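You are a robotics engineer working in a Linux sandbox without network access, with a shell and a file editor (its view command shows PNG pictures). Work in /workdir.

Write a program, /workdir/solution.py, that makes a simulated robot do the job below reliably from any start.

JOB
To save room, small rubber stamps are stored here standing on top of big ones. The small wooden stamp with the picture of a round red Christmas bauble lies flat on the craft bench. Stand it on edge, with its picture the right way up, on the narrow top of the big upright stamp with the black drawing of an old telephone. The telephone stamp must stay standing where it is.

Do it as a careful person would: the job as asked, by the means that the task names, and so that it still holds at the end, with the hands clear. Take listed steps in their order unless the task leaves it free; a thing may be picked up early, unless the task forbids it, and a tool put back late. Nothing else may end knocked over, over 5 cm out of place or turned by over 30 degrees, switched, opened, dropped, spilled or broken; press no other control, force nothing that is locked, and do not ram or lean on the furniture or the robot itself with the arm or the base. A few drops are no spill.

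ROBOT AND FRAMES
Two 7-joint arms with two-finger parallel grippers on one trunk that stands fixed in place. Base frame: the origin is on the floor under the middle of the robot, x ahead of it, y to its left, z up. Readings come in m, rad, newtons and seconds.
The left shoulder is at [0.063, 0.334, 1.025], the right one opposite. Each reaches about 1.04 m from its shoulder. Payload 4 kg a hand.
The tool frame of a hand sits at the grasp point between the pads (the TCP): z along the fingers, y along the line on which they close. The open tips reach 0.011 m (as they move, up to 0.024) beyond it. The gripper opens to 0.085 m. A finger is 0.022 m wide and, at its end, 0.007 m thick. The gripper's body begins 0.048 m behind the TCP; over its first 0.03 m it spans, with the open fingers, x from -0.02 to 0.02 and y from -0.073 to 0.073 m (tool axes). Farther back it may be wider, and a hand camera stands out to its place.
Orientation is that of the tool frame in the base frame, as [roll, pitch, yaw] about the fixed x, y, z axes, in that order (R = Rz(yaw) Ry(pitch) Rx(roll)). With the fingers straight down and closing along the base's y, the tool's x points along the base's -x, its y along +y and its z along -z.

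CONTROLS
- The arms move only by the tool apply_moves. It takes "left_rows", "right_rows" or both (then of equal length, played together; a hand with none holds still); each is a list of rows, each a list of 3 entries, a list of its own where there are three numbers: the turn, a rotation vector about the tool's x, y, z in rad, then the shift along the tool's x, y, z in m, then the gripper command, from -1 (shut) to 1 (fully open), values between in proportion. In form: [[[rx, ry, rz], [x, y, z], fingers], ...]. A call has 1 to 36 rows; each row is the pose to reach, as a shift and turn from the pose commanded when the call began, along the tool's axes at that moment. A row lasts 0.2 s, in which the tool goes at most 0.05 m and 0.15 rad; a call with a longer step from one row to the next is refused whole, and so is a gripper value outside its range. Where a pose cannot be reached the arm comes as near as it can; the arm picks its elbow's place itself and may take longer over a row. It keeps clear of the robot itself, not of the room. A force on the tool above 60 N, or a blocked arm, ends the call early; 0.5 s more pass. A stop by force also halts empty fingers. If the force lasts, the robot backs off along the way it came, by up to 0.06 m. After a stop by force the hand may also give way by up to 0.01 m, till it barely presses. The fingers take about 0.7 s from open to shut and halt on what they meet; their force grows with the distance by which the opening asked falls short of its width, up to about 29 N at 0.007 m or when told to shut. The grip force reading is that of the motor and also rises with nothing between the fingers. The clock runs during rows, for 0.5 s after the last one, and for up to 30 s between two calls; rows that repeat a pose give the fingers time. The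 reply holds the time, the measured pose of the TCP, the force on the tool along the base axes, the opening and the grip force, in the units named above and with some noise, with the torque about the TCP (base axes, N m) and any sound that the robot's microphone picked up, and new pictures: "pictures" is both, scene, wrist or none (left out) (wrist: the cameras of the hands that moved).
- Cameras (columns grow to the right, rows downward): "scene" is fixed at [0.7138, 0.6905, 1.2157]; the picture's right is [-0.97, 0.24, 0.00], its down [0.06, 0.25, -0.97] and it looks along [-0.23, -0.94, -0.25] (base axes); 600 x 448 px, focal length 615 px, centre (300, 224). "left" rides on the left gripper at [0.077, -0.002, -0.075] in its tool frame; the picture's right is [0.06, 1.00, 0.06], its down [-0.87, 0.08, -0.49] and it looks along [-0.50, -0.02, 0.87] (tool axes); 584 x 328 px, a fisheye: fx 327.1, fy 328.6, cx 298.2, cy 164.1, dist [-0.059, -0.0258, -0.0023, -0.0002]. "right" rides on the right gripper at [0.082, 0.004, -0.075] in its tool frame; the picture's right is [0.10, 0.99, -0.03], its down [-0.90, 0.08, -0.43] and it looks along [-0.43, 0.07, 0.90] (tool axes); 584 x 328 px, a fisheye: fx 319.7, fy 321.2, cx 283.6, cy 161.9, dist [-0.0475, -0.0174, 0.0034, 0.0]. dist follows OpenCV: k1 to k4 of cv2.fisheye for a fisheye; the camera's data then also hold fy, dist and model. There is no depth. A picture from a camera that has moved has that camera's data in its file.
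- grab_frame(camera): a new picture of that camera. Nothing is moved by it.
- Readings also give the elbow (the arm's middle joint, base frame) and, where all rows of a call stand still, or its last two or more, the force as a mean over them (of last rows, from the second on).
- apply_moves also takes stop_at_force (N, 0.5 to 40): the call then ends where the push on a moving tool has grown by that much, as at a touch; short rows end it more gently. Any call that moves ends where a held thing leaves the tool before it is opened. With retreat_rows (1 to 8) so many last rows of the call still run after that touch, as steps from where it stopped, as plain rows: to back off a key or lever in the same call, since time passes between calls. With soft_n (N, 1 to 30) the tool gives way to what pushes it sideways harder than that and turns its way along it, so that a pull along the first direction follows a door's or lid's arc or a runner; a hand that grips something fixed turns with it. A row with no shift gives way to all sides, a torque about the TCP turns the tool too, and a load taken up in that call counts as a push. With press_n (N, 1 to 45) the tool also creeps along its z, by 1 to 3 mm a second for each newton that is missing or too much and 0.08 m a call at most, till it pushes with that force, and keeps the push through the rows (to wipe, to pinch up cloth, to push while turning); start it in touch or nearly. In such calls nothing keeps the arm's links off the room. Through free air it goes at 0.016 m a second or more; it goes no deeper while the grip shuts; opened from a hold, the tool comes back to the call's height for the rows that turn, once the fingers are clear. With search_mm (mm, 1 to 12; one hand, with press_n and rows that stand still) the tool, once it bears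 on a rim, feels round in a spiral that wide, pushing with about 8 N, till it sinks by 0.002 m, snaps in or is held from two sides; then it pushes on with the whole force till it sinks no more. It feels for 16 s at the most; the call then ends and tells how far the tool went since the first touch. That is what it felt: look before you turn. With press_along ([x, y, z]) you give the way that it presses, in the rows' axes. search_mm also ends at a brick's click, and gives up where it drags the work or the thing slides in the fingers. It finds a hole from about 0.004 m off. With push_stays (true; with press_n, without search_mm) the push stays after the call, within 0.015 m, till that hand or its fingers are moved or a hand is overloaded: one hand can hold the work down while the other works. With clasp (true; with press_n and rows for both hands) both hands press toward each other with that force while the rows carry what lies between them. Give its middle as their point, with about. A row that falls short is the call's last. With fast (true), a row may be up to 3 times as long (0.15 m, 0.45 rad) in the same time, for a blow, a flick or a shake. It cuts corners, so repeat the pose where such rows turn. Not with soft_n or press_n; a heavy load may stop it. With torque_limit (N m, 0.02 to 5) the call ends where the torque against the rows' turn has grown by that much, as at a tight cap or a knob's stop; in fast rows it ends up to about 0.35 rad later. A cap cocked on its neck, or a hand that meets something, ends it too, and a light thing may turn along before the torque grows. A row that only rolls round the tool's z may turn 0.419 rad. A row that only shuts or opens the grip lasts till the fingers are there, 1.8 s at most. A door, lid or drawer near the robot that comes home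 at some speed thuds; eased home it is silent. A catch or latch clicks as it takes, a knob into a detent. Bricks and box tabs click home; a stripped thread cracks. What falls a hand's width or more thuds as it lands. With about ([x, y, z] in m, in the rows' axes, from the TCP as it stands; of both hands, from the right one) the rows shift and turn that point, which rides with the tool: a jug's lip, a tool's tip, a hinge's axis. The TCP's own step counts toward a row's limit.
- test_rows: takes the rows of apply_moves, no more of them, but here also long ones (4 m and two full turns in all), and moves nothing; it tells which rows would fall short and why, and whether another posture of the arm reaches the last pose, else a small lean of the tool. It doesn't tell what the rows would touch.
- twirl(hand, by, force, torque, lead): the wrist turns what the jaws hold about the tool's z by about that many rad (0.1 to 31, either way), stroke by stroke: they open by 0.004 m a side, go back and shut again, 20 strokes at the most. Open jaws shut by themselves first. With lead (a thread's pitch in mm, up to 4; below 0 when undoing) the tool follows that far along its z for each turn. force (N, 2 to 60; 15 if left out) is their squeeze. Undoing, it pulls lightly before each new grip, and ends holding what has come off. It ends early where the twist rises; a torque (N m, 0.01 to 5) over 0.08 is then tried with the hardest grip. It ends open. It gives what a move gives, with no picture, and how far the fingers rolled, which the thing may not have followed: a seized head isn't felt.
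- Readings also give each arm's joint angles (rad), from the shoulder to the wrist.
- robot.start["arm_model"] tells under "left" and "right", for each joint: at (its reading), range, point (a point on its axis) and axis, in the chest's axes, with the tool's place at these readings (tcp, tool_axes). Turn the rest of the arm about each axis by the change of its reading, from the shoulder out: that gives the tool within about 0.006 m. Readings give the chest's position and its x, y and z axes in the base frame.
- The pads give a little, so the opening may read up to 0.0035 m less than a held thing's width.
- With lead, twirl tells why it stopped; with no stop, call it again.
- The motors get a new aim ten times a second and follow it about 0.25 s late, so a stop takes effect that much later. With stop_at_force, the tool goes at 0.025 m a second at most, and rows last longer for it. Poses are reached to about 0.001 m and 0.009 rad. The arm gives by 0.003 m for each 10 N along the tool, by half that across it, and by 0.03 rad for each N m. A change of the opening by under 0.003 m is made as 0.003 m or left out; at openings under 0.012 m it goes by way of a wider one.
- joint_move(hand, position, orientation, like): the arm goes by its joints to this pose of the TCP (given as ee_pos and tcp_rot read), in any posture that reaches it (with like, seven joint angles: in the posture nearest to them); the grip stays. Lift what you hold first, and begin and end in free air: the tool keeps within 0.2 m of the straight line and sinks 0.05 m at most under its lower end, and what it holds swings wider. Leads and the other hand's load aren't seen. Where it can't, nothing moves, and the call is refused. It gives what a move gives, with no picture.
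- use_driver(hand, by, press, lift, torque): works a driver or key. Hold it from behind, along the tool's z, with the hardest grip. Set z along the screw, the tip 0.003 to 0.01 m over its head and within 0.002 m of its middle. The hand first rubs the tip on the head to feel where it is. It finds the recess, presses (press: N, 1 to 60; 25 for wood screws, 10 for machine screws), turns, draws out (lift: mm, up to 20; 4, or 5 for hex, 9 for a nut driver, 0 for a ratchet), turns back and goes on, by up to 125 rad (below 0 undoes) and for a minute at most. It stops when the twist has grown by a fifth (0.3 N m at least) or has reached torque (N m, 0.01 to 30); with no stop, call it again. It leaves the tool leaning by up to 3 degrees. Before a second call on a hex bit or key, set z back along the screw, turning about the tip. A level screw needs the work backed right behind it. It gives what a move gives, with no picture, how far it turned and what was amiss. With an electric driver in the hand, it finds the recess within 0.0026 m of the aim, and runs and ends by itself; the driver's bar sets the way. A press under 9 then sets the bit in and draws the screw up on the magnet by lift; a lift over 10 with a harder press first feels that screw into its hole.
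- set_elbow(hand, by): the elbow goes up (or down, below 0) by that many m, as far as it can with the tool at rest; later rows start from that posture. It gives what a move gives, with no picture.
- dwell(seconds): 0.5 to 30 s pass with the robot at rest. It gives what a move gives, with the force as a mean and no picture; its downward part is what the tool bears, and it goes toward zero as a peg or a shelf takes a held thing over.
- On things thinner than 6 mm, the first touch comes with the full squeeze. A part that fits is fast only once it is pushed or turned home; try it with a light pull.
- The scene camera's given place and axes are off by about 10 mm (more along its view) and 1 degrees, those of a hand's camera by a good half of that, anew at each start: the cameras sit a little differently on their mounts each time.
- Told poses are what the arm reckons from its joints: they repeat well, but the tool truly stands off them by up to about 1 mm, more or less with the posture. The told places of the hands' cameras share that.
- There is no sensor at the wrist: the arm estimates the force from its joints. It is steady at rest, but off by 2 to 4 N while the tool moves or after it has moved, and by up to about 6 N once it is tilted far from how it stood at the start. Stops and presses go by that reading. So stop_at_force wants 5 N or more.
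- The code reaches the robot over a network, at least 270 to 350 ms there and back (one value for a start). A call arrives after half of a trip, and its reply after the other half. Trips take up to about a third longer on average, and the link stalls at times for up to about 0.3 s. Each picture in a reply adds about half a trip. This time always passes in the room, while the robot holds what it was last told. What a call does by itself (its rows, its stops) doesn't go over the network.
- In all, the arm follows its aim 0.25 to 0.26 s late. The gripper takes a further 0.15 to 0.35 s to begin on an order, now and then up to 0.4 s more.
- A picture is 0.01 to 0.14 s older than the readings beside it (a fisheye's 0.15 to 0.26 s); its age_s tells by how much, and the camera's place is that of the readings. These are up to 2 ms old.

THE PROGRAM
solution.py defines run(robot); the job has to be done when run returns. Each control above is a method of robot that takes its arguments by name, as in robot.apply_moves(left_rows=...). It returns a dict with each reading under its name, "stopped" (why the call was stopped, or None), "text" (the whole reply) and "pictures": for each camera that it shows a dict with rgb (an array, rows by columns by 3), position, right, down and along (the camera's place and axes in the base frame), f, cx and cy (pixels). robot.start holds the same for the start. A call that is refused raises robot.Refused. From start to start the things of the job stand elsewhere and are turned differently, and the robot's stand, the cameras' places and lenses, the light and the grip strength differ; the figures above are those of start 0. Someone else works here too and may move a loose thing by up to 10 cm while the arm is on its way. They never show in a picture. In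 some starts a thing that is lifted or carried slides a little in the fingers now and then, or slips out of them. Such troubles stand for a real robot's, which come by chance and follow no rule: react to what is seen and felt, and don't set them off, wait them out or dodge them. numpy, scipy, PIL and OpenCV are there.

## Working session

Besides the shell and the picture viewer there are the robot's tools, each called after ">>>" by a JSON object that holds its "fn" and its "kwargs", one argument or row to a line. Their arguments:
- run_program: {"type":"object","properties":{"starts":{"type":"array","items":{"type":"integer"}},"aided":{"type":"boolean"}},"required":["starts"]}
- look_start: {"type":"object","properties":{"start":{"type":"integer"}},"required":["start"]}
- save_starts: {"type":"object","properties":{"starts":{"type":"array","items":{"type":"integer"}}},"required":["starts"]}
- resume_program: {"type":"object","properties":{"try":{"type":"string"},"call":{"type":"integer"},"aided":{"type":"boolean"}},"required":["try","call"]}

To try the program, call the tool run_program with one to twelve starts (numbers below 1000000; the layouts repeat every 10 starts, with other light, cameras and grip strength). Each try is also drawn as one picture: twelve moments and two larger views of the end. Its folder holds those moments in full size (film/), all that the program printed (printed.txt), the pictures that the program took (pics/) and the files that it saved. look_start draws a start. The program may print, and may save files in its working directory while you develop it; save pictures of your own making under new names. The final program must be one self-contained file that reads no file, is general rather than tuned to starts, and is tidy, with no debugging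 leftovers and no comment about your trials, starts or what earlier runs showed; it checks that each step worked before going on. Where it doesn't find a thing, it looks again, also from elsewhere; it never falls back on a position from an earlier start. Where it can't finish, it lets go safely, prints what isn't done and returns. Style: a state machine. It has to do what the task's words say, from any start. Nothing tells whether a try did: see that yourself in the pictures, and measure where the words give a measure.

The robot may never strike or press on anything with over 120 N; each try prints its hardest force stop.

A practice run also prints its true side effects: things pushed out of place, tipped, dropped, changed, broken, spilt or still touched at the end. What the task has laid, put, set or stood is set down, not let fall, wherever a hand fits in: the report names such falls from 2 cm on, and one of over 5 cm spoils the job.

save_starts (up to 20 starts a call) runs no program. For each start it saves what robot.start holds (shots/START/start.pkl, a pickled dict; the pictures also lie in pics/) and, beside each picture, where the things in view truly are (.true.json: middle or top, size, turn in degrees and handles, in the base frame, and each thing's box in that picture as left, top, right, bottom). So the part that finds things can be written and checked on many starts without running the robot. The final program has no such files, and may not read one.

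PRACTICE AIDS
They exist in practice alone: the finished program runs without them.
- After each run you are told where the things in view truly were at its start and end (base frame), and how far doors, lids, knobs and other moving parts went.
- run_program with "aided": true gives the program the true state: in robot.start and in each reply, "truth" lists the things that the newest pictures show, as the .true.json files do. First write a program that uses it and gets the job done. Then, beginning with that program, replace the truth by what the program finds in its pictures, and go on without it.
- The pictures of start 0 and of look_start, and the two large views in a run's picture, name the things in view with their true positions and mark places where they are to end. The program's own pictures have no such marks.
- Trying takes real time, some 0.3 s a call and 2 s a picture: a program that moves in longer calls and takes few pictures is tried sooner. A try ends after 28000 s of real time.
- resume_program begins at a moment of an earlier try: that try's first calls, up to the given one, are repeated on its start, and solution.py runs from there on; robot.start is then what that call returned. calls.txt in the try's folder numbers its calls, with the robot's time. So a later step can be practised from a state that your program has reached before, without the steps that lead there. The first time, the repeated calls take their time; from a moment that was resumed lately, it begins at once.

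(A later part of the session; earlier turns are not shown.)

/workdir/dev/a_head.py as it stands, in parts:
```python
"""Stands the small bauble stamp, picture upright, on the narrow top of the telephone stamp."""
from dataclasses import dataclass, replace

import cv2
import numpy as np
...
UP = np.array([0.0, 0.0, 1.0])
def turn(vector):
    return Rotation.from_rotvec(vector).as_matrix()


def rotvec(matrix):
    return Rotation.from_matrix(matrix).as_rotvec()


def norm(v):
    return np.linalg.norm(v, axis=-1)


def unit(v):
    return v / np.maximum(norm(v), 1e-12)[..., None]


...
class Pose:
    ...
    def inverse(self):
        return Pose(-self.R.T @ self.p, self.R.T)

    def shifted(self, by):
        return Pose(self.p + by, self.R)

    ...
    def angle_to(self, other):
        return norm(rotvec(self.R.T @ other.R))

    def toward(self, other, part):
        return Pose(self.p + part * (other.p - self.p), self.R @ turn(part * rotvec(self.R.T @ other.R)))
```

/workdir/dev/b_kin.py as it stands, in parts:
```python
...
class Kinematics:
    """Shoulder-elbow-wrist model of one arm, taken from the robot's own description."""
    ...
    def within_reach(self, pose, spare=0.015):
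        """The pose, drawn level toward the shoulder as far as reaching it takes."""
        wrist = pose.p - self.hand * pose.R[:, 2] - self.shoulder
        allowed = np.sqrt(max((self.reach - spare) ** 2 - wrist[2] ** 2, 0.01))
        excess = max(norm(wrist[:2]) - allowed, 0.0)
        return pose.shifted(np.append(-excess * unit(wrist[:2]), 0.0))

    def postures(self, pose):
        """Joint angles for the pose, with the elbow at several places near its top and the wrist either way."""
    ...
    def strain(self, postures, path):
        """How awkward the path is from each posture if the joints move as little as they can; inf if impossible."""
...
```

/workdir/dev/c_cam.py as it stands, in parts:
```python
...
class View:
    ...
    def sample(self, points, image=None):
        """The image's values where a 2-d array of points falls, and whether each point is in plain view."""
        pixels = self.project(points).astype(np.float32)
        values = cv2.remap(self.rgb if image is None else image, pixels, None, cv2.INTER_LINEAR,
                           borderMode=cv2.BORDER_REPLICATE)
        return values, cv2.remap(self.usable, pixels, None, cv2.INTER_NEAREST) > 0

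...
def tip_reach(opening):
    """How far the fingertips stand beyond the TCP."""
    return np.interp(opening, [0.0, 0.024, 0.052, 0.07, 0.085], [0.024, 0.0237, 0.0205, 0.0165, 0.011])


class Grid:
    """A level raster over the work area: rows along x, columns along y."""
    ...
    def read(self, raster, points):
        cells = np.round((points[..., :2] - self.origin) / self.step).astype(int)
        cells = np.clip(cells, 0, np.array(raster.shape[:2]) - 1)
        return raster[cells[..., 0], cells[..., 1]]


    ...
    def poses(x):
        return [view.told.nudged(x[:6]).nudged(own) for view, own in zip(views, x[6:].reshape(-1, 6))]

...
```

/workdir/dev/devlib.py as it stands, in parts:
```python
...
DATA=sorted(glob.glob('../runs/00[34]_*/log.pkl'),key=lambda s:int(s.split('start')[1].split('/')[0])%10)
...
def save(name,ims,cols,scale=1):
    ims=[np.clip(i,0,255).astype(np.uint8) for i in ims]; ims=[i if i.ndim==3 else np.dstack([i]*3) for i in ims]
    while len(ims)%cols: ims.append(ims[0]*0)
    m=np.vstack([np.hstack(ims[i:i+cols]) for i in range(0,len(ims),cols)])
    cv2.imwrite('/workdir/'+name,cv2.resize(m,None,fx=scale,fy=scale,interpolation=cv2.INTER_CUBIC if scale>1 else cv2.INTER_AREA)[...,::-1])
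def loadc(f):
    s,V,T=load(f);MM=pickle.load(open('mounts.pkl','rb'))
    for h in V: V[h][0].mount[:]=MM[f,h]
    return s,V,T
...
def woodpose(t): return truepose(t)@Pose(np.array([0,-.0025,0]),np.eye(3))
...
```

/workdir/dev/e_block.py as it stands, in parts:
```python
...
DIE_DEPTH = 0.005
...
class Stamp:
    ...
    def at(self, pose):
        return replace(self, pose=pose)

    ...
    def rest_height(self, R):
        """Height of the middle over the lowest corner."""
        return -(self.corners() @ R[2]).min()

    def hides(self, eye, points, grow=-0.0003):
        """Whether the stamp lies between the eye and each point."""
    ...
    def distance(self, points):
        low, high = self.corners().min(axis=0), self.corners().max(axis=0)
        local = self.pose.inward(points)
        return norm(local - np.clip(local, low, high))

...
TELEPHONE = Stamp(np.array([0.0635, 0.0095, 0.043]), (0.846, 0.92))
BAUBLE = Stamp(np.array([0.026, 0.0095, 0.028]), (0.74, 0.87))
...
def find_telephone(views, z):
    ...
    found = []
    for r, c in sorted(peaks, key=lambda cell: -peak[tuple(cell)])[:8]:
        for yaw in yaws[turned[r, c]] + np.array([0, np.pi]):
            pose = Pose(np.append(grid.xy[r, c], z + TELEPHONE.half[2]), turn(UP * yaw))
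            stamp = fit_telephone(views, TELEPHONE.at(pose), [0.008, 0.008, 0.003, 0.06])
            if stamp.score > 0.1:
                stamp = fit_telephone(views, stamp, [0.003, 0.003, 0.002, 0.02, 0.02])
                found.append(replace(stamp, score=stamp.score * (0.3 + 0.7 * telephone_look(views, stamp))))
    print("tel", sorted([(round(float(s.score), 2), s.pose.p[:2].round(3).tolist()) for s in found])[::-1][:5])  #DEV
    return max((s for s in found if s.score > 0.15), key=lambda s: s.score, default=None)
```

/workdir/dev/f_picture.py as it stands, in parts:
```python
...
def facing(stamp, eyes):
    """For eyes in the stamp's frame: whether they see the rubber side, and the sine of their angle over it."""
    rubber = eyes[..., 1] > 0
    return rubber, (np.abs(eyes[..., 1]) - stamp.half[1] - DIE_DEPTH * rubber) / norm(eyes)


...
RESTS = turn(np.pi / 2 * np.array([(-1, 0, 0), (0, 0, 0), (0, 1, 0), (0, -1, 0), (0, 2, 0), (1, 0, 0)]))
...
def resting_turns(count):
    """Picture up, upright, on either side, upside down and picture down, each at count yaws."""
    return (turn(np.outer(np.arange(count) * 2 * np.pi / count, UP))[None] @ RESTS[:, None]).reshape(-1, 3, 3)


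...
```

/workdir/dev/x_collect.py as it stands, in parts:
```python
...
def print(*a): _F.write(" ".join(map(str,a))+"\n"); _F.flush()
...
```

```bash
cd /workdir/dev; cat > d_bench.py <<'EOF'
from c_cam import *  #DEV


# ---------------------------------------------------------------------------------------------
# The bench
# ---------------------------------------------------------------------------------------------

def smooth(image, sigma):
    return cv2.GaussianBlur(image, (0, 0), sigma)


def log_colour(view):
    return np.log(view.rgb + 25)


def grain(view):
    grey = log_colour(view).mean(axis=2)
    fine = smooth(grey, 1.2) - smooth(grey, 4.0)
    return fine / np.sqrt(smooth(fine ** 2, 6.0) + 1e-6)


def agreement(views, grains, points):
    """Per point: the summed products of the grain in all pairs of views, and the number of pairs."""
    values, seen = map(np.array, zip(*(view.sample(points, g) for view, g in zip(views, grains))))
    values, count = values * seen, seen.sum(axis=0)
    return values.sum(axis=0) ** 2 - (values ** 2).sum(axis=0), count * (count - 1)


def bench_height(views, guess, span):
    """The level at which the wood grain of all views coincides, or None."""
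    grid, grains = Grid(0.004, x=(0.5, 0.95), y=(-0.45, 0.45)), [grain(view) for view in views]

    def score(z):
        products, pairs = agreement(views, grains, grid.points(z))
        return products.sum() / (pairs.sum() + 3000)

    best = max(guess + np.arange(-span, span, 0.003), key=score)
    best = max(best + np.arange(-0.003, 0.003, 0.0003), key=score)
    log("bench", best, score(best))  #DEV
    return best if score(best) > 0.06 else None


class Bench:
    """The bench top's height, its front edge, and where it is bare apart from the given stamps."""

    def __init__(self, views, z, stamps):
        self.z, self.grid = z, Grid(0.002)
        points = self.grid.points(z)
        layers = []
        for view in views:
            colour, seen = view.sample(points, smooth(log_colour(view), 0.8))
            seen &= unit(view.pose.p - points)[..., 2] > 0.35
            for stamp in stamps:
                seen &= ~stamp.hides(view.pose.p, points, 0.01)
            layers.append((colour, seen, np.hypot(*np.gradient(smooth(colour.mean(axis=2), 0.8)))))
        looks = sum(seen for _, seen, _ in layers)
        slopes = sum(seen * np.minimum(slope, 0.06) for _, seen, slope in layers) / np.maximum(looks, 1)
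        self.edge = self._front_edge(views, slopes, min(stamp.pose.p[0] for stamp in stamps))
        inside = self.depth(points) > 0.012
        plain = flat = 0
        for colour, seen, slope in layers:
            wood = seen & inside & (self.depth(points) < 0.25)
            off = colour - np.median(colour[wood if wood.any() else seen], axis=0)
            shade = off.mean(axis=2)
            marked = (norm(off - shade[..., None]) > 0.16) | (np.abs(shade + 0.05) > 0.36) | (slope > 0.035)
            marked = cv2.morphologyEx((marked & seen).astype(np.uint8), cv2.MORPH_CLOSE, np.ones((9, 9))) > 0
            paper = ((shade > 0.08) & (off[..., 2] > off[..., 0] + 0.08)).astype(np.uint8)
            paper = cv2.dilate(cv2.erode(paper, disc(13)), disc(18)) > 0
            plain, flat = plain + (seen & ~marked & ~paper), flat + (seen & (paper | ~marked))
        unseen = (looks == 0) & np.all([stamp.distance(points) > 0.04 for stamp in stamps], axis=0)
        self.bare = ndimage.distance_transform_edt(inside & ~unseen & (plain >= 0.4 * looks)) * self.grid.step
        self.level = ndimage.distance_transform_edt(~inside | (flat >= 0.4 * looks)) * self.grid.step

    def _front_edge(self, views, slopes, nearest):
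        """The straight line behind which the views agree on the grain and before which they don't."""
        products, pairs = agreement(views, [grain(view) for view in views], self.grid.points(self.z))
        agreed = smooth(products / np.maximum(pairs, 1), 5)
        x, lean = np.meshgrid(np.arange(0.4, nearest, 0.002), np.arange(-0.35, 0.35, 0.005))
        y = np.linspace(-0.4, 0.4, 80)
        lines = np.stack(np.broadcast_arrays(x[..., None] + lean[..., None] * y, y), axis=-1)
        change = (self.grid.read(agreed, lines + (0.035, 0)) - self.grid.read(agreed, lines - (0.035, 0))).mean(axis=2)
        best = np.argmax(self.grid.read(slopes, lines).mean(axis=2) * (0.05 + np.maximum(change, 0)))
        return x.flat[best], lean.flat[best]

    def depth(self, points):
        """Distance behind the front edge."""
        return points[..., 0] - self.edge[0] - self.edge[1] * points[..., 1]

    def room(self, points):
        """Distance to anything but bare bench."""
        return self.grid.read(self.bare, points)

    def clutter_distance(self, points):
        """Distance to anything that stands up from the bench."""
        return self.grid.read(self.level, points)

    def mark_taken(self, point):
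        self.bare = np.minimum(self.bare, np.maximum(norm(self.grid.xy - point[:2]) - 0.04, 0))


def disc(radius):
    return cv2.getStructuringElement(cv2.MORPH_ELLIPSE, (2 * radius + 1,) * 2)
EOF
cat > g_plan.py <<'EOF'
from f_picture import *  #DEV


# ---------------------------------------------------------------------------------------------
# Planning
# ---------------------------------------------------------------------------------------------

CLUTTER_HEIGHT = 0.028
PLAY = 0.022                # how much wider than the stamp the fingers open
CAMERA = np.array([0.08, 0.0, -0.077])


def hand_spheres(opening):
    """Fingers, linkage, wrist and camera as rows of x, y, z and radius in the tool frame."""
    y, tip = opening / 2, tip_reach(max(opening - PLAY, 0))
    fingers = [(x, y + 0.004, tip - 0.005, 0.006) for x in (-0.006, 0.006)]
    fingers += [(0, y + 0.005, tip - 0.022, 0.012), (0, y + 0.012, -0.033, 0.018), (0, 0.052, -0.065, 0.023)]
    body = [(0, 0, -0.07, 0.024), (-0.05, 0, -0.11, 0.025), (0.045, 0, -0.17, 0.045), (*CAMERA, 0.026)]
    body += [(0, 0, z, 0.047) for z in (-0.115, -0.18, -0.245, -0.31)]
    return np.vstack([fingers, np.multiply(fingers, (1, -1, 1, 1)), body])


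def spaced(poses, step=0.03, angle=0.11):
    """The path with poses put in between, so that no step is longer or turns farther than given."""
    path = poses[:1]
    for a, b in zip(poses, poses[1:]):
        count = int(np.ceil(max(norm(b.p - a.p) / step, a.angle_to(b) / angle) - 1e-6))
        path += [a.toward(b, (k + 1) / count) for k in range(count)]
    return path


def before_grasp(tool):
    return tool.shifted(0.02 * UP - 0.06 * tool.R[:, 2])


@dataclass
class Surroundings:
    bench: Bench = None
    telephone: Stamp = None

    def gaps(self, p, R, spheres):
        """For tool poses (p, R): the hand's distance to the telephone stamp, the bench and the things on it."""
        middles, radii = p[:, None] + spheres[:, :3] @ R.transpose(0, 2, 1), spheres[:, 3]
        gaps = np.ones((3,) + middles.shape[:2])
        if self.telephone:
            gaps[0] = self.telephone.distance(middles) - radii
        if self.bench:
            height = middles[..., 2] - self.bench.z
            gaps[1] = np.where(radii > 0.015, height - radii, height - radii + 0.012)
            gaps[2] = np.hypot(self.bench.clutter_distance(middles), np.maximum(height - CLUTTER_HEIGHT, 0)) - radii
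        return gaps.min(axis=2)

    def routes(self, arm, a, b, holding=False):
        """Clear paths from a to b, rolling the hand the short way and, if that is long too, the other way."""
        spheres = hand_spheres(0.085)
        if holding:
            spheres = np.vstack([hand_spheres(0.056), (0, 0, 0.01, 0.038)])
        axis = np.cross(a.R[:, 2], b.R[:, 2])
        swing = unit(axis) * np.arctan2(norm(axis), a.R[:, 2] @ b.R[:, 2])
        short = rotvec((turn(swing) @ a.R).T @ b.R)[2]
        for roll in [short] + [short - 2 * np.pi * np.sign(short)] * int(abs(short) > 1.8):
            t = np.linspace(0, 1, 3 + int(max(norm(b.p - a.p) / 0.025, np.hypot(roll, norm(swing)) / 0.1)))
            R = turn(np.outer(t, swing)) @ a.R @ turn(np.outer(t * roll, UP))
            for rise, ramp in ((0, 0.7), (0, 0.3), (0, 0), (0.04, 0.2), (0.07, 0), (0.12, 0), (0.17, 0)):
                p, top = a.p + np.outer(t, b.p - a.p), max(a.p[2], b.p[2]) + rise
                p[:, 2] = top
                if ramp:
                    p[:, 2] = np.minimum(np.interp(t, (0, ramp), (a.p[2], top)),
                                         np.interp(1 - t, (0, ramp), (b.p[2], top)))
                path = [a] + [arm.within_reach(Pose(*pose), 0.004) for pose in zip(p, R)] + [b]
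                p, turns = np.array([pose.p for pose in path]), np.array([pose.R for pose in path])
                gaps = self.gaps(p, turns, spheres)
                needed = np.minimum((0.025, 0.015, 0.008), gaps[:, [0, -1]].min(axis=1) - 0.003)
                depths = self.bench.depth(p) if holding else np.ones(2)
                if np.all(gaps.min(axis=1) > needed) and depths.min() > min(0.03, depths[0] - 0.01):
                    yield spaced(path)
                    break


@dataclass
class Transfer:
    """One pick and place: which arm holds the stamp how, and where it sets it down."""
    side: str
    grasp: int
    held: Pose
    width: float
    target: Pose
    final: bool
    path: list = None


class Planner:
    """Finds the cheapest chain of grasps and set-downs that ends on the telephone stamp."""

    def __init__(self, arms, arm_costs, surroundings, stamp):
        self.arms, self.arm_costs, self.surroundings, self.stamp = arms, arm_costs, surroundings, stamp
        self.holds, self.widths, self.grasp_costs = zip(*self._grasps())
        self.p, self.R, self.rest_costs, self.final = map(np.array, zip(*self._rests()))
        self.costs = self._hold_costs(self.p, self.R, self.final, self.holds, self.widths)
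        onward = np.where(self.final, 0.0, np.inf)
        for _ in range(3):
            self.values = self.rest_costs + onward
            onward = np.where(self.final, 0.0, (self.costs + self._transfer_costs()[..., None]).min(axis=(0, 1)))
        self.values = self.rest_costs + onward

    def _grasps(self):
        """The stamp's pose in the tool frame, the width held, and a cost for grasps that show it poorly."""
        stamp = self.stamp
        for axis, sign, angle in product(range(3), (1, -1), np.radians(np.arange(0, 360, 10))):
            y = sign * np.eye(3)[axis]
            z = turn(angle * y) @ np.eye(3)[axis - 1]
            x = np.cross(y, z)
            width = 2 * stamp.half[axis] + DIE_DEPTH * (axis == 1)
            tip = 0.01 * z + (0, DIE_DEPTH / 2 * (axis == 1), 0)
            if abs(z[1]) > 0.3:
                far_face = stamp.half[1] + DIE_DEPTH * (z[1] > 0)
                tip[1] -= np.sign(z[1]) * max(abs(tip[1]) + 0.011 * abs(x[1]) + 0.003 - far_face, 0)
            tool = Pose(tip - tip_reach(width) * z, np.column_stack([x, y, z]))
            rubber, steepness = facing(stamp, tool.outward(CAMERA))
            yield tool.inverse(), width, np.interp(steepness, (0.1, 0.2, 0.4), (0.7, 0.15, 0.0)) + 0.2 * rubber

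    def _rests(self):
        """Where the stamp may be set down: place, turn, cost, and whether that finishes the job."""
        bench, telephone = self.surroundings.bench, self.surroundings.telephone
        for along, askew, reverse in product((0, -0.01, 0.01), np.radians([0, -6, 6, -15, 15]), (0, 1)):
            on_top = Pose(np.array([along, 0, telephone.half[2] + self.stamp.half[2]]),
                          turn((askew + np.pi * reverse) * UP))
            pose = telephone.pose @ on_top @ Pose(np.array([0, -0.001, 0]), np.eye(3))
            yield pose.p, pose.R, 50 * abs(along) + 15 * abs(askew) + 0.1 * reverse, True
        spots = Grid(0.03, x=(0.45, 0.9), y=(-0.42, 0.43)).points(bench.z).reshape(-1, 3)
        spots = spots[(bench.room(spots) > 0.05) & (telephone.distance(spots) > 0.085)]
        costs = (0.5 * (norm(spots - self.stamp.pose.p) + norm(spots - telephone.pose.p))
                 + 6 * np.maximum(0.1 - bench.depth(spots), 0) + 5 * np.maximum(0.14 - telephone.distance(spots), 0))
        chosen = []
        for i in np.argsort(spots[:, 0]):
            if len(chosen) < 40 and all(norm(spots[i] - spots[j]) > 0.04 for j in chosen):
                chosen.append(i)
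        for R, face_cost in zip(resting_turns(24), np.repeat((0.0, 0.2, 0.4, 0.4, 0.4, 0.8), 24)):
            height = self.stamp.rest_height(R)
            for i in chosen:
                yield spots[i] + height * UP, R, costs[i] + face_cost, False

    def _hold_costs(self, p, R, on_top, holds, widths):
        """Cost of holding the stamp as it rests, by arm, hold and rest; inf where that can't be done."""
        costs = np.full((len(self.arms), len(holds), len(p)), np.inf)
        for g, (held, width) in enumerate(zip(holds, widths)):
            tool = held.inverse()
            upward = R[:, 2] @ tool.R
            fit = np.flatnonzero((np.abs(upward[:, 1]) < 0.15) & (upward[:, 2] < -0.3))
            tool_p, tool_R = p[fit] + R[fit] @ tool.p, R[fit] @ tool.R
            spheres = hand_spheres(width + PLAY)
            telephone, bench, clutter = np.minimum(
                self.surroundings.gaps(tool_p, tool_R, spheres),
                self.surroundings.gaps(tool_p + 0.015 * UP - 0.045 * tool_R[:, :, 2], tool_R, spheres))
            telephone = telephone + 0.035 * (on_top[fit] & (telephone > 0.004))
            cost = (np.interp(telephone, (0.006, 0.02, 0.04), (3, 0.6, 0), left=np.inf)
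                    + np.interp(bench, (0.008, 0.015), (0.3, 0), left=np.inf)
                    + np.interp(clutter, (-0.015, 0.0, 0.008), (4, 0.7, 0), left=np.inf)
                    + np.interp(-upward[fit, 2], (0.3, 0.5, 0.7), (0.4, 0.1, 0)))
            for a, arm in enumerate(self.arms.values()):
                slack = arm.slack(tool_p + 0.03 * UP, tool_R)
                wrist = tool_p - arm.hand * tool_R[:, :, 2]
                outward = np.sum(unit(wrist - arm.shoulder) * tool_R[:, :, 2], axis=1)
                costs[a, g, fit] = (cost + np.interp(slack, (0.004, 0.015, 0.04), (0.8, 0.25, 0), left=np.inf)
                                    + np.interp(outward, (-0.6, -0.3), (0.5, 0), left=np.inf)
                                    + np.interp(np.abs(wrist[:, 1]), (0.48, 0.56), (0, 0.3), right=np.inf))
        return costs

    def _transfer_costs(self):
        """By arm and grasp: the cost of all that follows once the stamp is taken that way."""
        fixed = 1 + np.add.outer([self.arm_costs[side] for side in self.arms], self.grasp_costs)
        return fixed + (self.costs + self.values).min(axis=2)

    def _targets(self, costs, count):
        """The cheapest rests that differ in the stamp's turn."""
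        found = []
        for s in np.argsort(costs)[:400]:
            if np.isfinite(costs[s]) and not any(np.allclose(self.R[s], self.R[other]) for other in found):
                found.append(s)
                if len(found) == count:
                    break
        return found

    def transfers(self, pose, on_top, banned):
        """First steps for the stamp resting at pose, best first, each with its path."""
        take = self._hold_costs(pose.p[None], pose.R[None], np.array([on_top]), self.holds, self.widths)[..., 0]
        totals, sides, options = take + self._transfer_costs(), list(self.arms), []
        for a, g in zip(*np.nonzero(np.isfinite(totals))):
            if (sides[a], g) not in banned:
                onward = self.costs[a, g] + self.values
                options += [(totals[a, g] + onward[s] - onward.min(), sides[a], g, s) for s in self._targets(onward, 8)]
        for cost, side, g, s in sorted(options)[:150]:
            arm = self.arms[side]
            step = Transfer(side, g, self.holds[g], self.widths[g], Pose(self.p[s], self.R[s]), self.final[s])
            grasp = pose @ step.held.inverse()
            start, lifted = arm.within_reach(before_grasp(grasp), 0.002), lifted_pose(arm, grasp)
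            for carry in self.carries(step, lifted):
                step.path = spaced([start, grasp] + carry)
                if arm.strain(arm.postures(start), step.path).min() < 0.3:
                    step.cost = cost  #DEV
                    yield step
                    break

    def set_downs(self, step, allow_final):
        """Other places for a stamp that is already held, best first."""
        costs = self._hold_costs(self.p, self.R, self.final, [step.held], [step.width])[list(self.arms).index(step.side), 0]
        costs = costs + np.minimum(self.values, 50) + np.where(self.final & (not allow_final), np.inf, 0)
        return [replace(step, target=Pose(self.p[s], self.R[s]), final=self.final[s]) for s in self._targets(costs, 30)]

    def carries(self, step, tool):
        """Paths that bring the held stamp from the tool's pose to just over its target."""
        arm, place = self.arms[step.side], step.target @ step.held.inverse()
        gaps = self.surroundings.gaps(place.p[None], place.R[None], hand_spheres(step.width + PLAY))[:2]
        if gaps[0] > 0.002 and gaps[1] > 0.007 and arm.slack(place.p, place.R) > 0 and place.R[2, 2] < -0.12:
            over = arm.within_reach(place.shifted((0.025 if step.final else 0.04) * UP), 0.002)
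            yield from self.surroundings.routes(arm, tool, over, holding=True)


def lifted_pose(arm, tool):
    return arm.within_reach(tool.shifted(0.04 * UP), 0.002)
EOF
python3 - <<'EOF'
s=open('a_head.py').read()
s=s.replace("from dataclasses import dataclass, replace\n","from dataclasses import dataclass, replace\nfrom itertools import product\n")
s+='''import pickle, time  #DEV
np.set_printoptions(precision=4, suppress=True, linewidth=200)  #DEV
_F = open("dev.txt", "w")  #DEV
def log(*a): _F.write(" ".join(f"{x:.4f}" if isinstance(x, float) else str(x) for x in a) + "\\n"); _F.flush()  #DEV
'''
open('a_head.py','w').write(s)
s=open('e_block.py').read().replace('print("tel"','log("tel"');open('e_block.py','w').write(s)
EOF
cat > t8.py <<'EOF'
from devlib import *
from g_plan import *
def desc(R): return ['up','upright','side','side','inverted','down'][int(np.argmax(RESTS[:,2]@R[2]))]
def tdesc(P):
    z=P.R[:,2];return f'({P.p[0]:.2f},{P.p[1]:.2f}) h{np.degrees(np.arctan2(z[1],z[0])):.0f} t{np.degrees(np.arccos(-z[2])):.0f} cam{"+" if P.R[2,0]>0 else "-"}'
def chain(PL,P,tel):
    o=[]
    for k in range(6):
        st=next(PL.transfers(P,False,set()),None)
        if st is None: o.append('NONE');break
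        a,b=P@st.held.inverse(),st.target@st.held.inverse()
        o.append(f'{st.cost:.1f} {st.side[0]} {"XYZ"[st.grasp//72]} {tdesc(a)} -> {tdesc(b)} {desc(st.target.R)} s{PL.arms[st.side].slack(b.p,b.R)*1000:.0f}');P=st.target
        if st.final: d=tel.pose.inverse()@P;o.append(f'{d.p[0]*1000:.0f} {np.degrees(rotvec(d.R)[2]):.0f}');break
    return o
if __name__=='__main__':
  ims=[];W=[]
  for f in DATA:
    s,V,T=loadc(f);z0=T['bauble stamp']['foot_top_z'][0];t=time.time()
    tel=TELEPHONE.at(woodpose(T['telephone stamp']));b=BAUBLE.at(woodpose(T['bauble stamp']))
    vs=V['right'][:8];B=Bench(vs,z0,[tel,b]);t1=time.time()
    a,m=map(np.array,zip(*[v.sample(B.grid.points(z0)) for v in vs]))
    im=(a*m[...,None]).sum(0)/(m.sum(0)[...,None]+1e-6);im[B.bare==0]*=(.5,.9,.6);im[B.level==0]*=(1,.3,2.5);ims.append(im[::-1,::-1])
    arms={h:Kinematics(s,h) for h in ('right','left')};W.append((arms,B,tel,b))
    PL=Planner(arms,{'right':0,'left':.3},Surroundings(B,tel),b);t2=time.time()
    o=chain(PL,b.pose,tel)
    print(f[12:19],'%.1f %.1f %.1f'%(t1-t,t2-t1,time.time()-t2),' | '.join(o))
  save('m1.png',ims,4,.6);pickle.dump(W,open('worlds.pkl','wb'))
EOF
python3 t8.py
```

```text
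start0/ 1.7 1.6 0.2 3.1 l Z (0.75,-0.07) h-80 t40 cam+ -> (0.71,-0.09) h15 t40 cam+ up s58 | 1.6 l X (0.72,-0.08) h-75 t30 cam+ -> (0.71,0.14) h-59 t60 cam- upright s199 | 0 180
start1/ 1.7 1.9 0.3 4.2 r Z (0.70,-0.17) h-78 t40 cam+ -> (0.69,-0.06) h45 t40 cam+ up s219 | 1.0 r X (0.68,-0.05) h-45 t50 cam+ -> (0.68,0.11) h64 t40 cam- upright s104 | -0 0
start2/ 1.7 1.8 0.2 3.9 r X (0.79,-0.20) h-4 t20 cam+ -> (0.69,-0.18) h105 t20 cam+ up s50 | 1.6 l X (0.69,-0.17) h-75 t40 cam+ -> (0.74,0.12) h-90 t50 cam- upright s24 | 0 0
start3/ 1.6 1.8 0.2 3.6 r Z (0.81,-0.07) h84 t60 cam+ -> (0.77,-0.03) h-15 t60 cam+ up s141 | 1.0 r X (0.78,-0.04) h75 t50 cam+ -> (0.70,0.15) h45 t40 cam- upright s94 | -0 0
start4/ 1.6 1.8 0.2 2.7 r Z (0.82,-0.09) h77 t50 cam+ -> (0.77,-0.03) h-30 t50 cam+ up s64 | 1.2 r X (0.78,-0.03) h60 t30 cam+ -> (0.72,0.20) h77 t60 cam- upright s57 | 0 180
start5/ 1.7 1.8 0.2 5.5 r X (0.82,-0.12) h13 t30 cam+ -> (0.72,-0.23) h-75 t30 cam+ up s50 | 1.7 r X (0.72,-0.24) h105 t20 cam+ -> (0.77,0.14) h82 t70 cam- upright s29 | 0 0
start6/ 1.5 1.8 0.2 3.8 r Z (0.72,-0.21) h70 t50 cam+ -> (0.68,-0.12) h-0 t50 cam+ up s284 | 1.0 r X (0.69,-0.13) h90 t40 cam+ -> (0.63,0.07) h40 t50 cam- upright s242 | 0 0
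start7/ 1.7 1.7 0.3 4.9 r X (0.81,-0.04) h13 t30 cam+ -> (0.69,-0.04) h90 t30 cam+ up s67 | 1.4 l X (0.69,-0.02) h-90 t40 cam+ -> (0.78,0.16) h-11 t50 cam- upright s203 | 0 180
start18 1.5 1.7 0.2 2.3 r Z (0.80,-0.17) h70 t40 cam+ -> (0.71,-0.15) h-30 t40 cam+ up s161 | 1.1 r X (0.72,-0.16) h60 t40 cam+ -> (0.70,0.05) h-9 t50 cam- upright s123 | 0 180
start9/ 1.6 1.7 0.3 3.4 r Z (0.79,-0.23) h77 t50 cam+ -> (0.69,-0.17) h-75 t50 cam+ up s40 | 1.6 l X (0.68,-0.18) h15 t50 cam+ -> (0.79,0.03) h-56 t40 cam- upright s64 | 0 180
```

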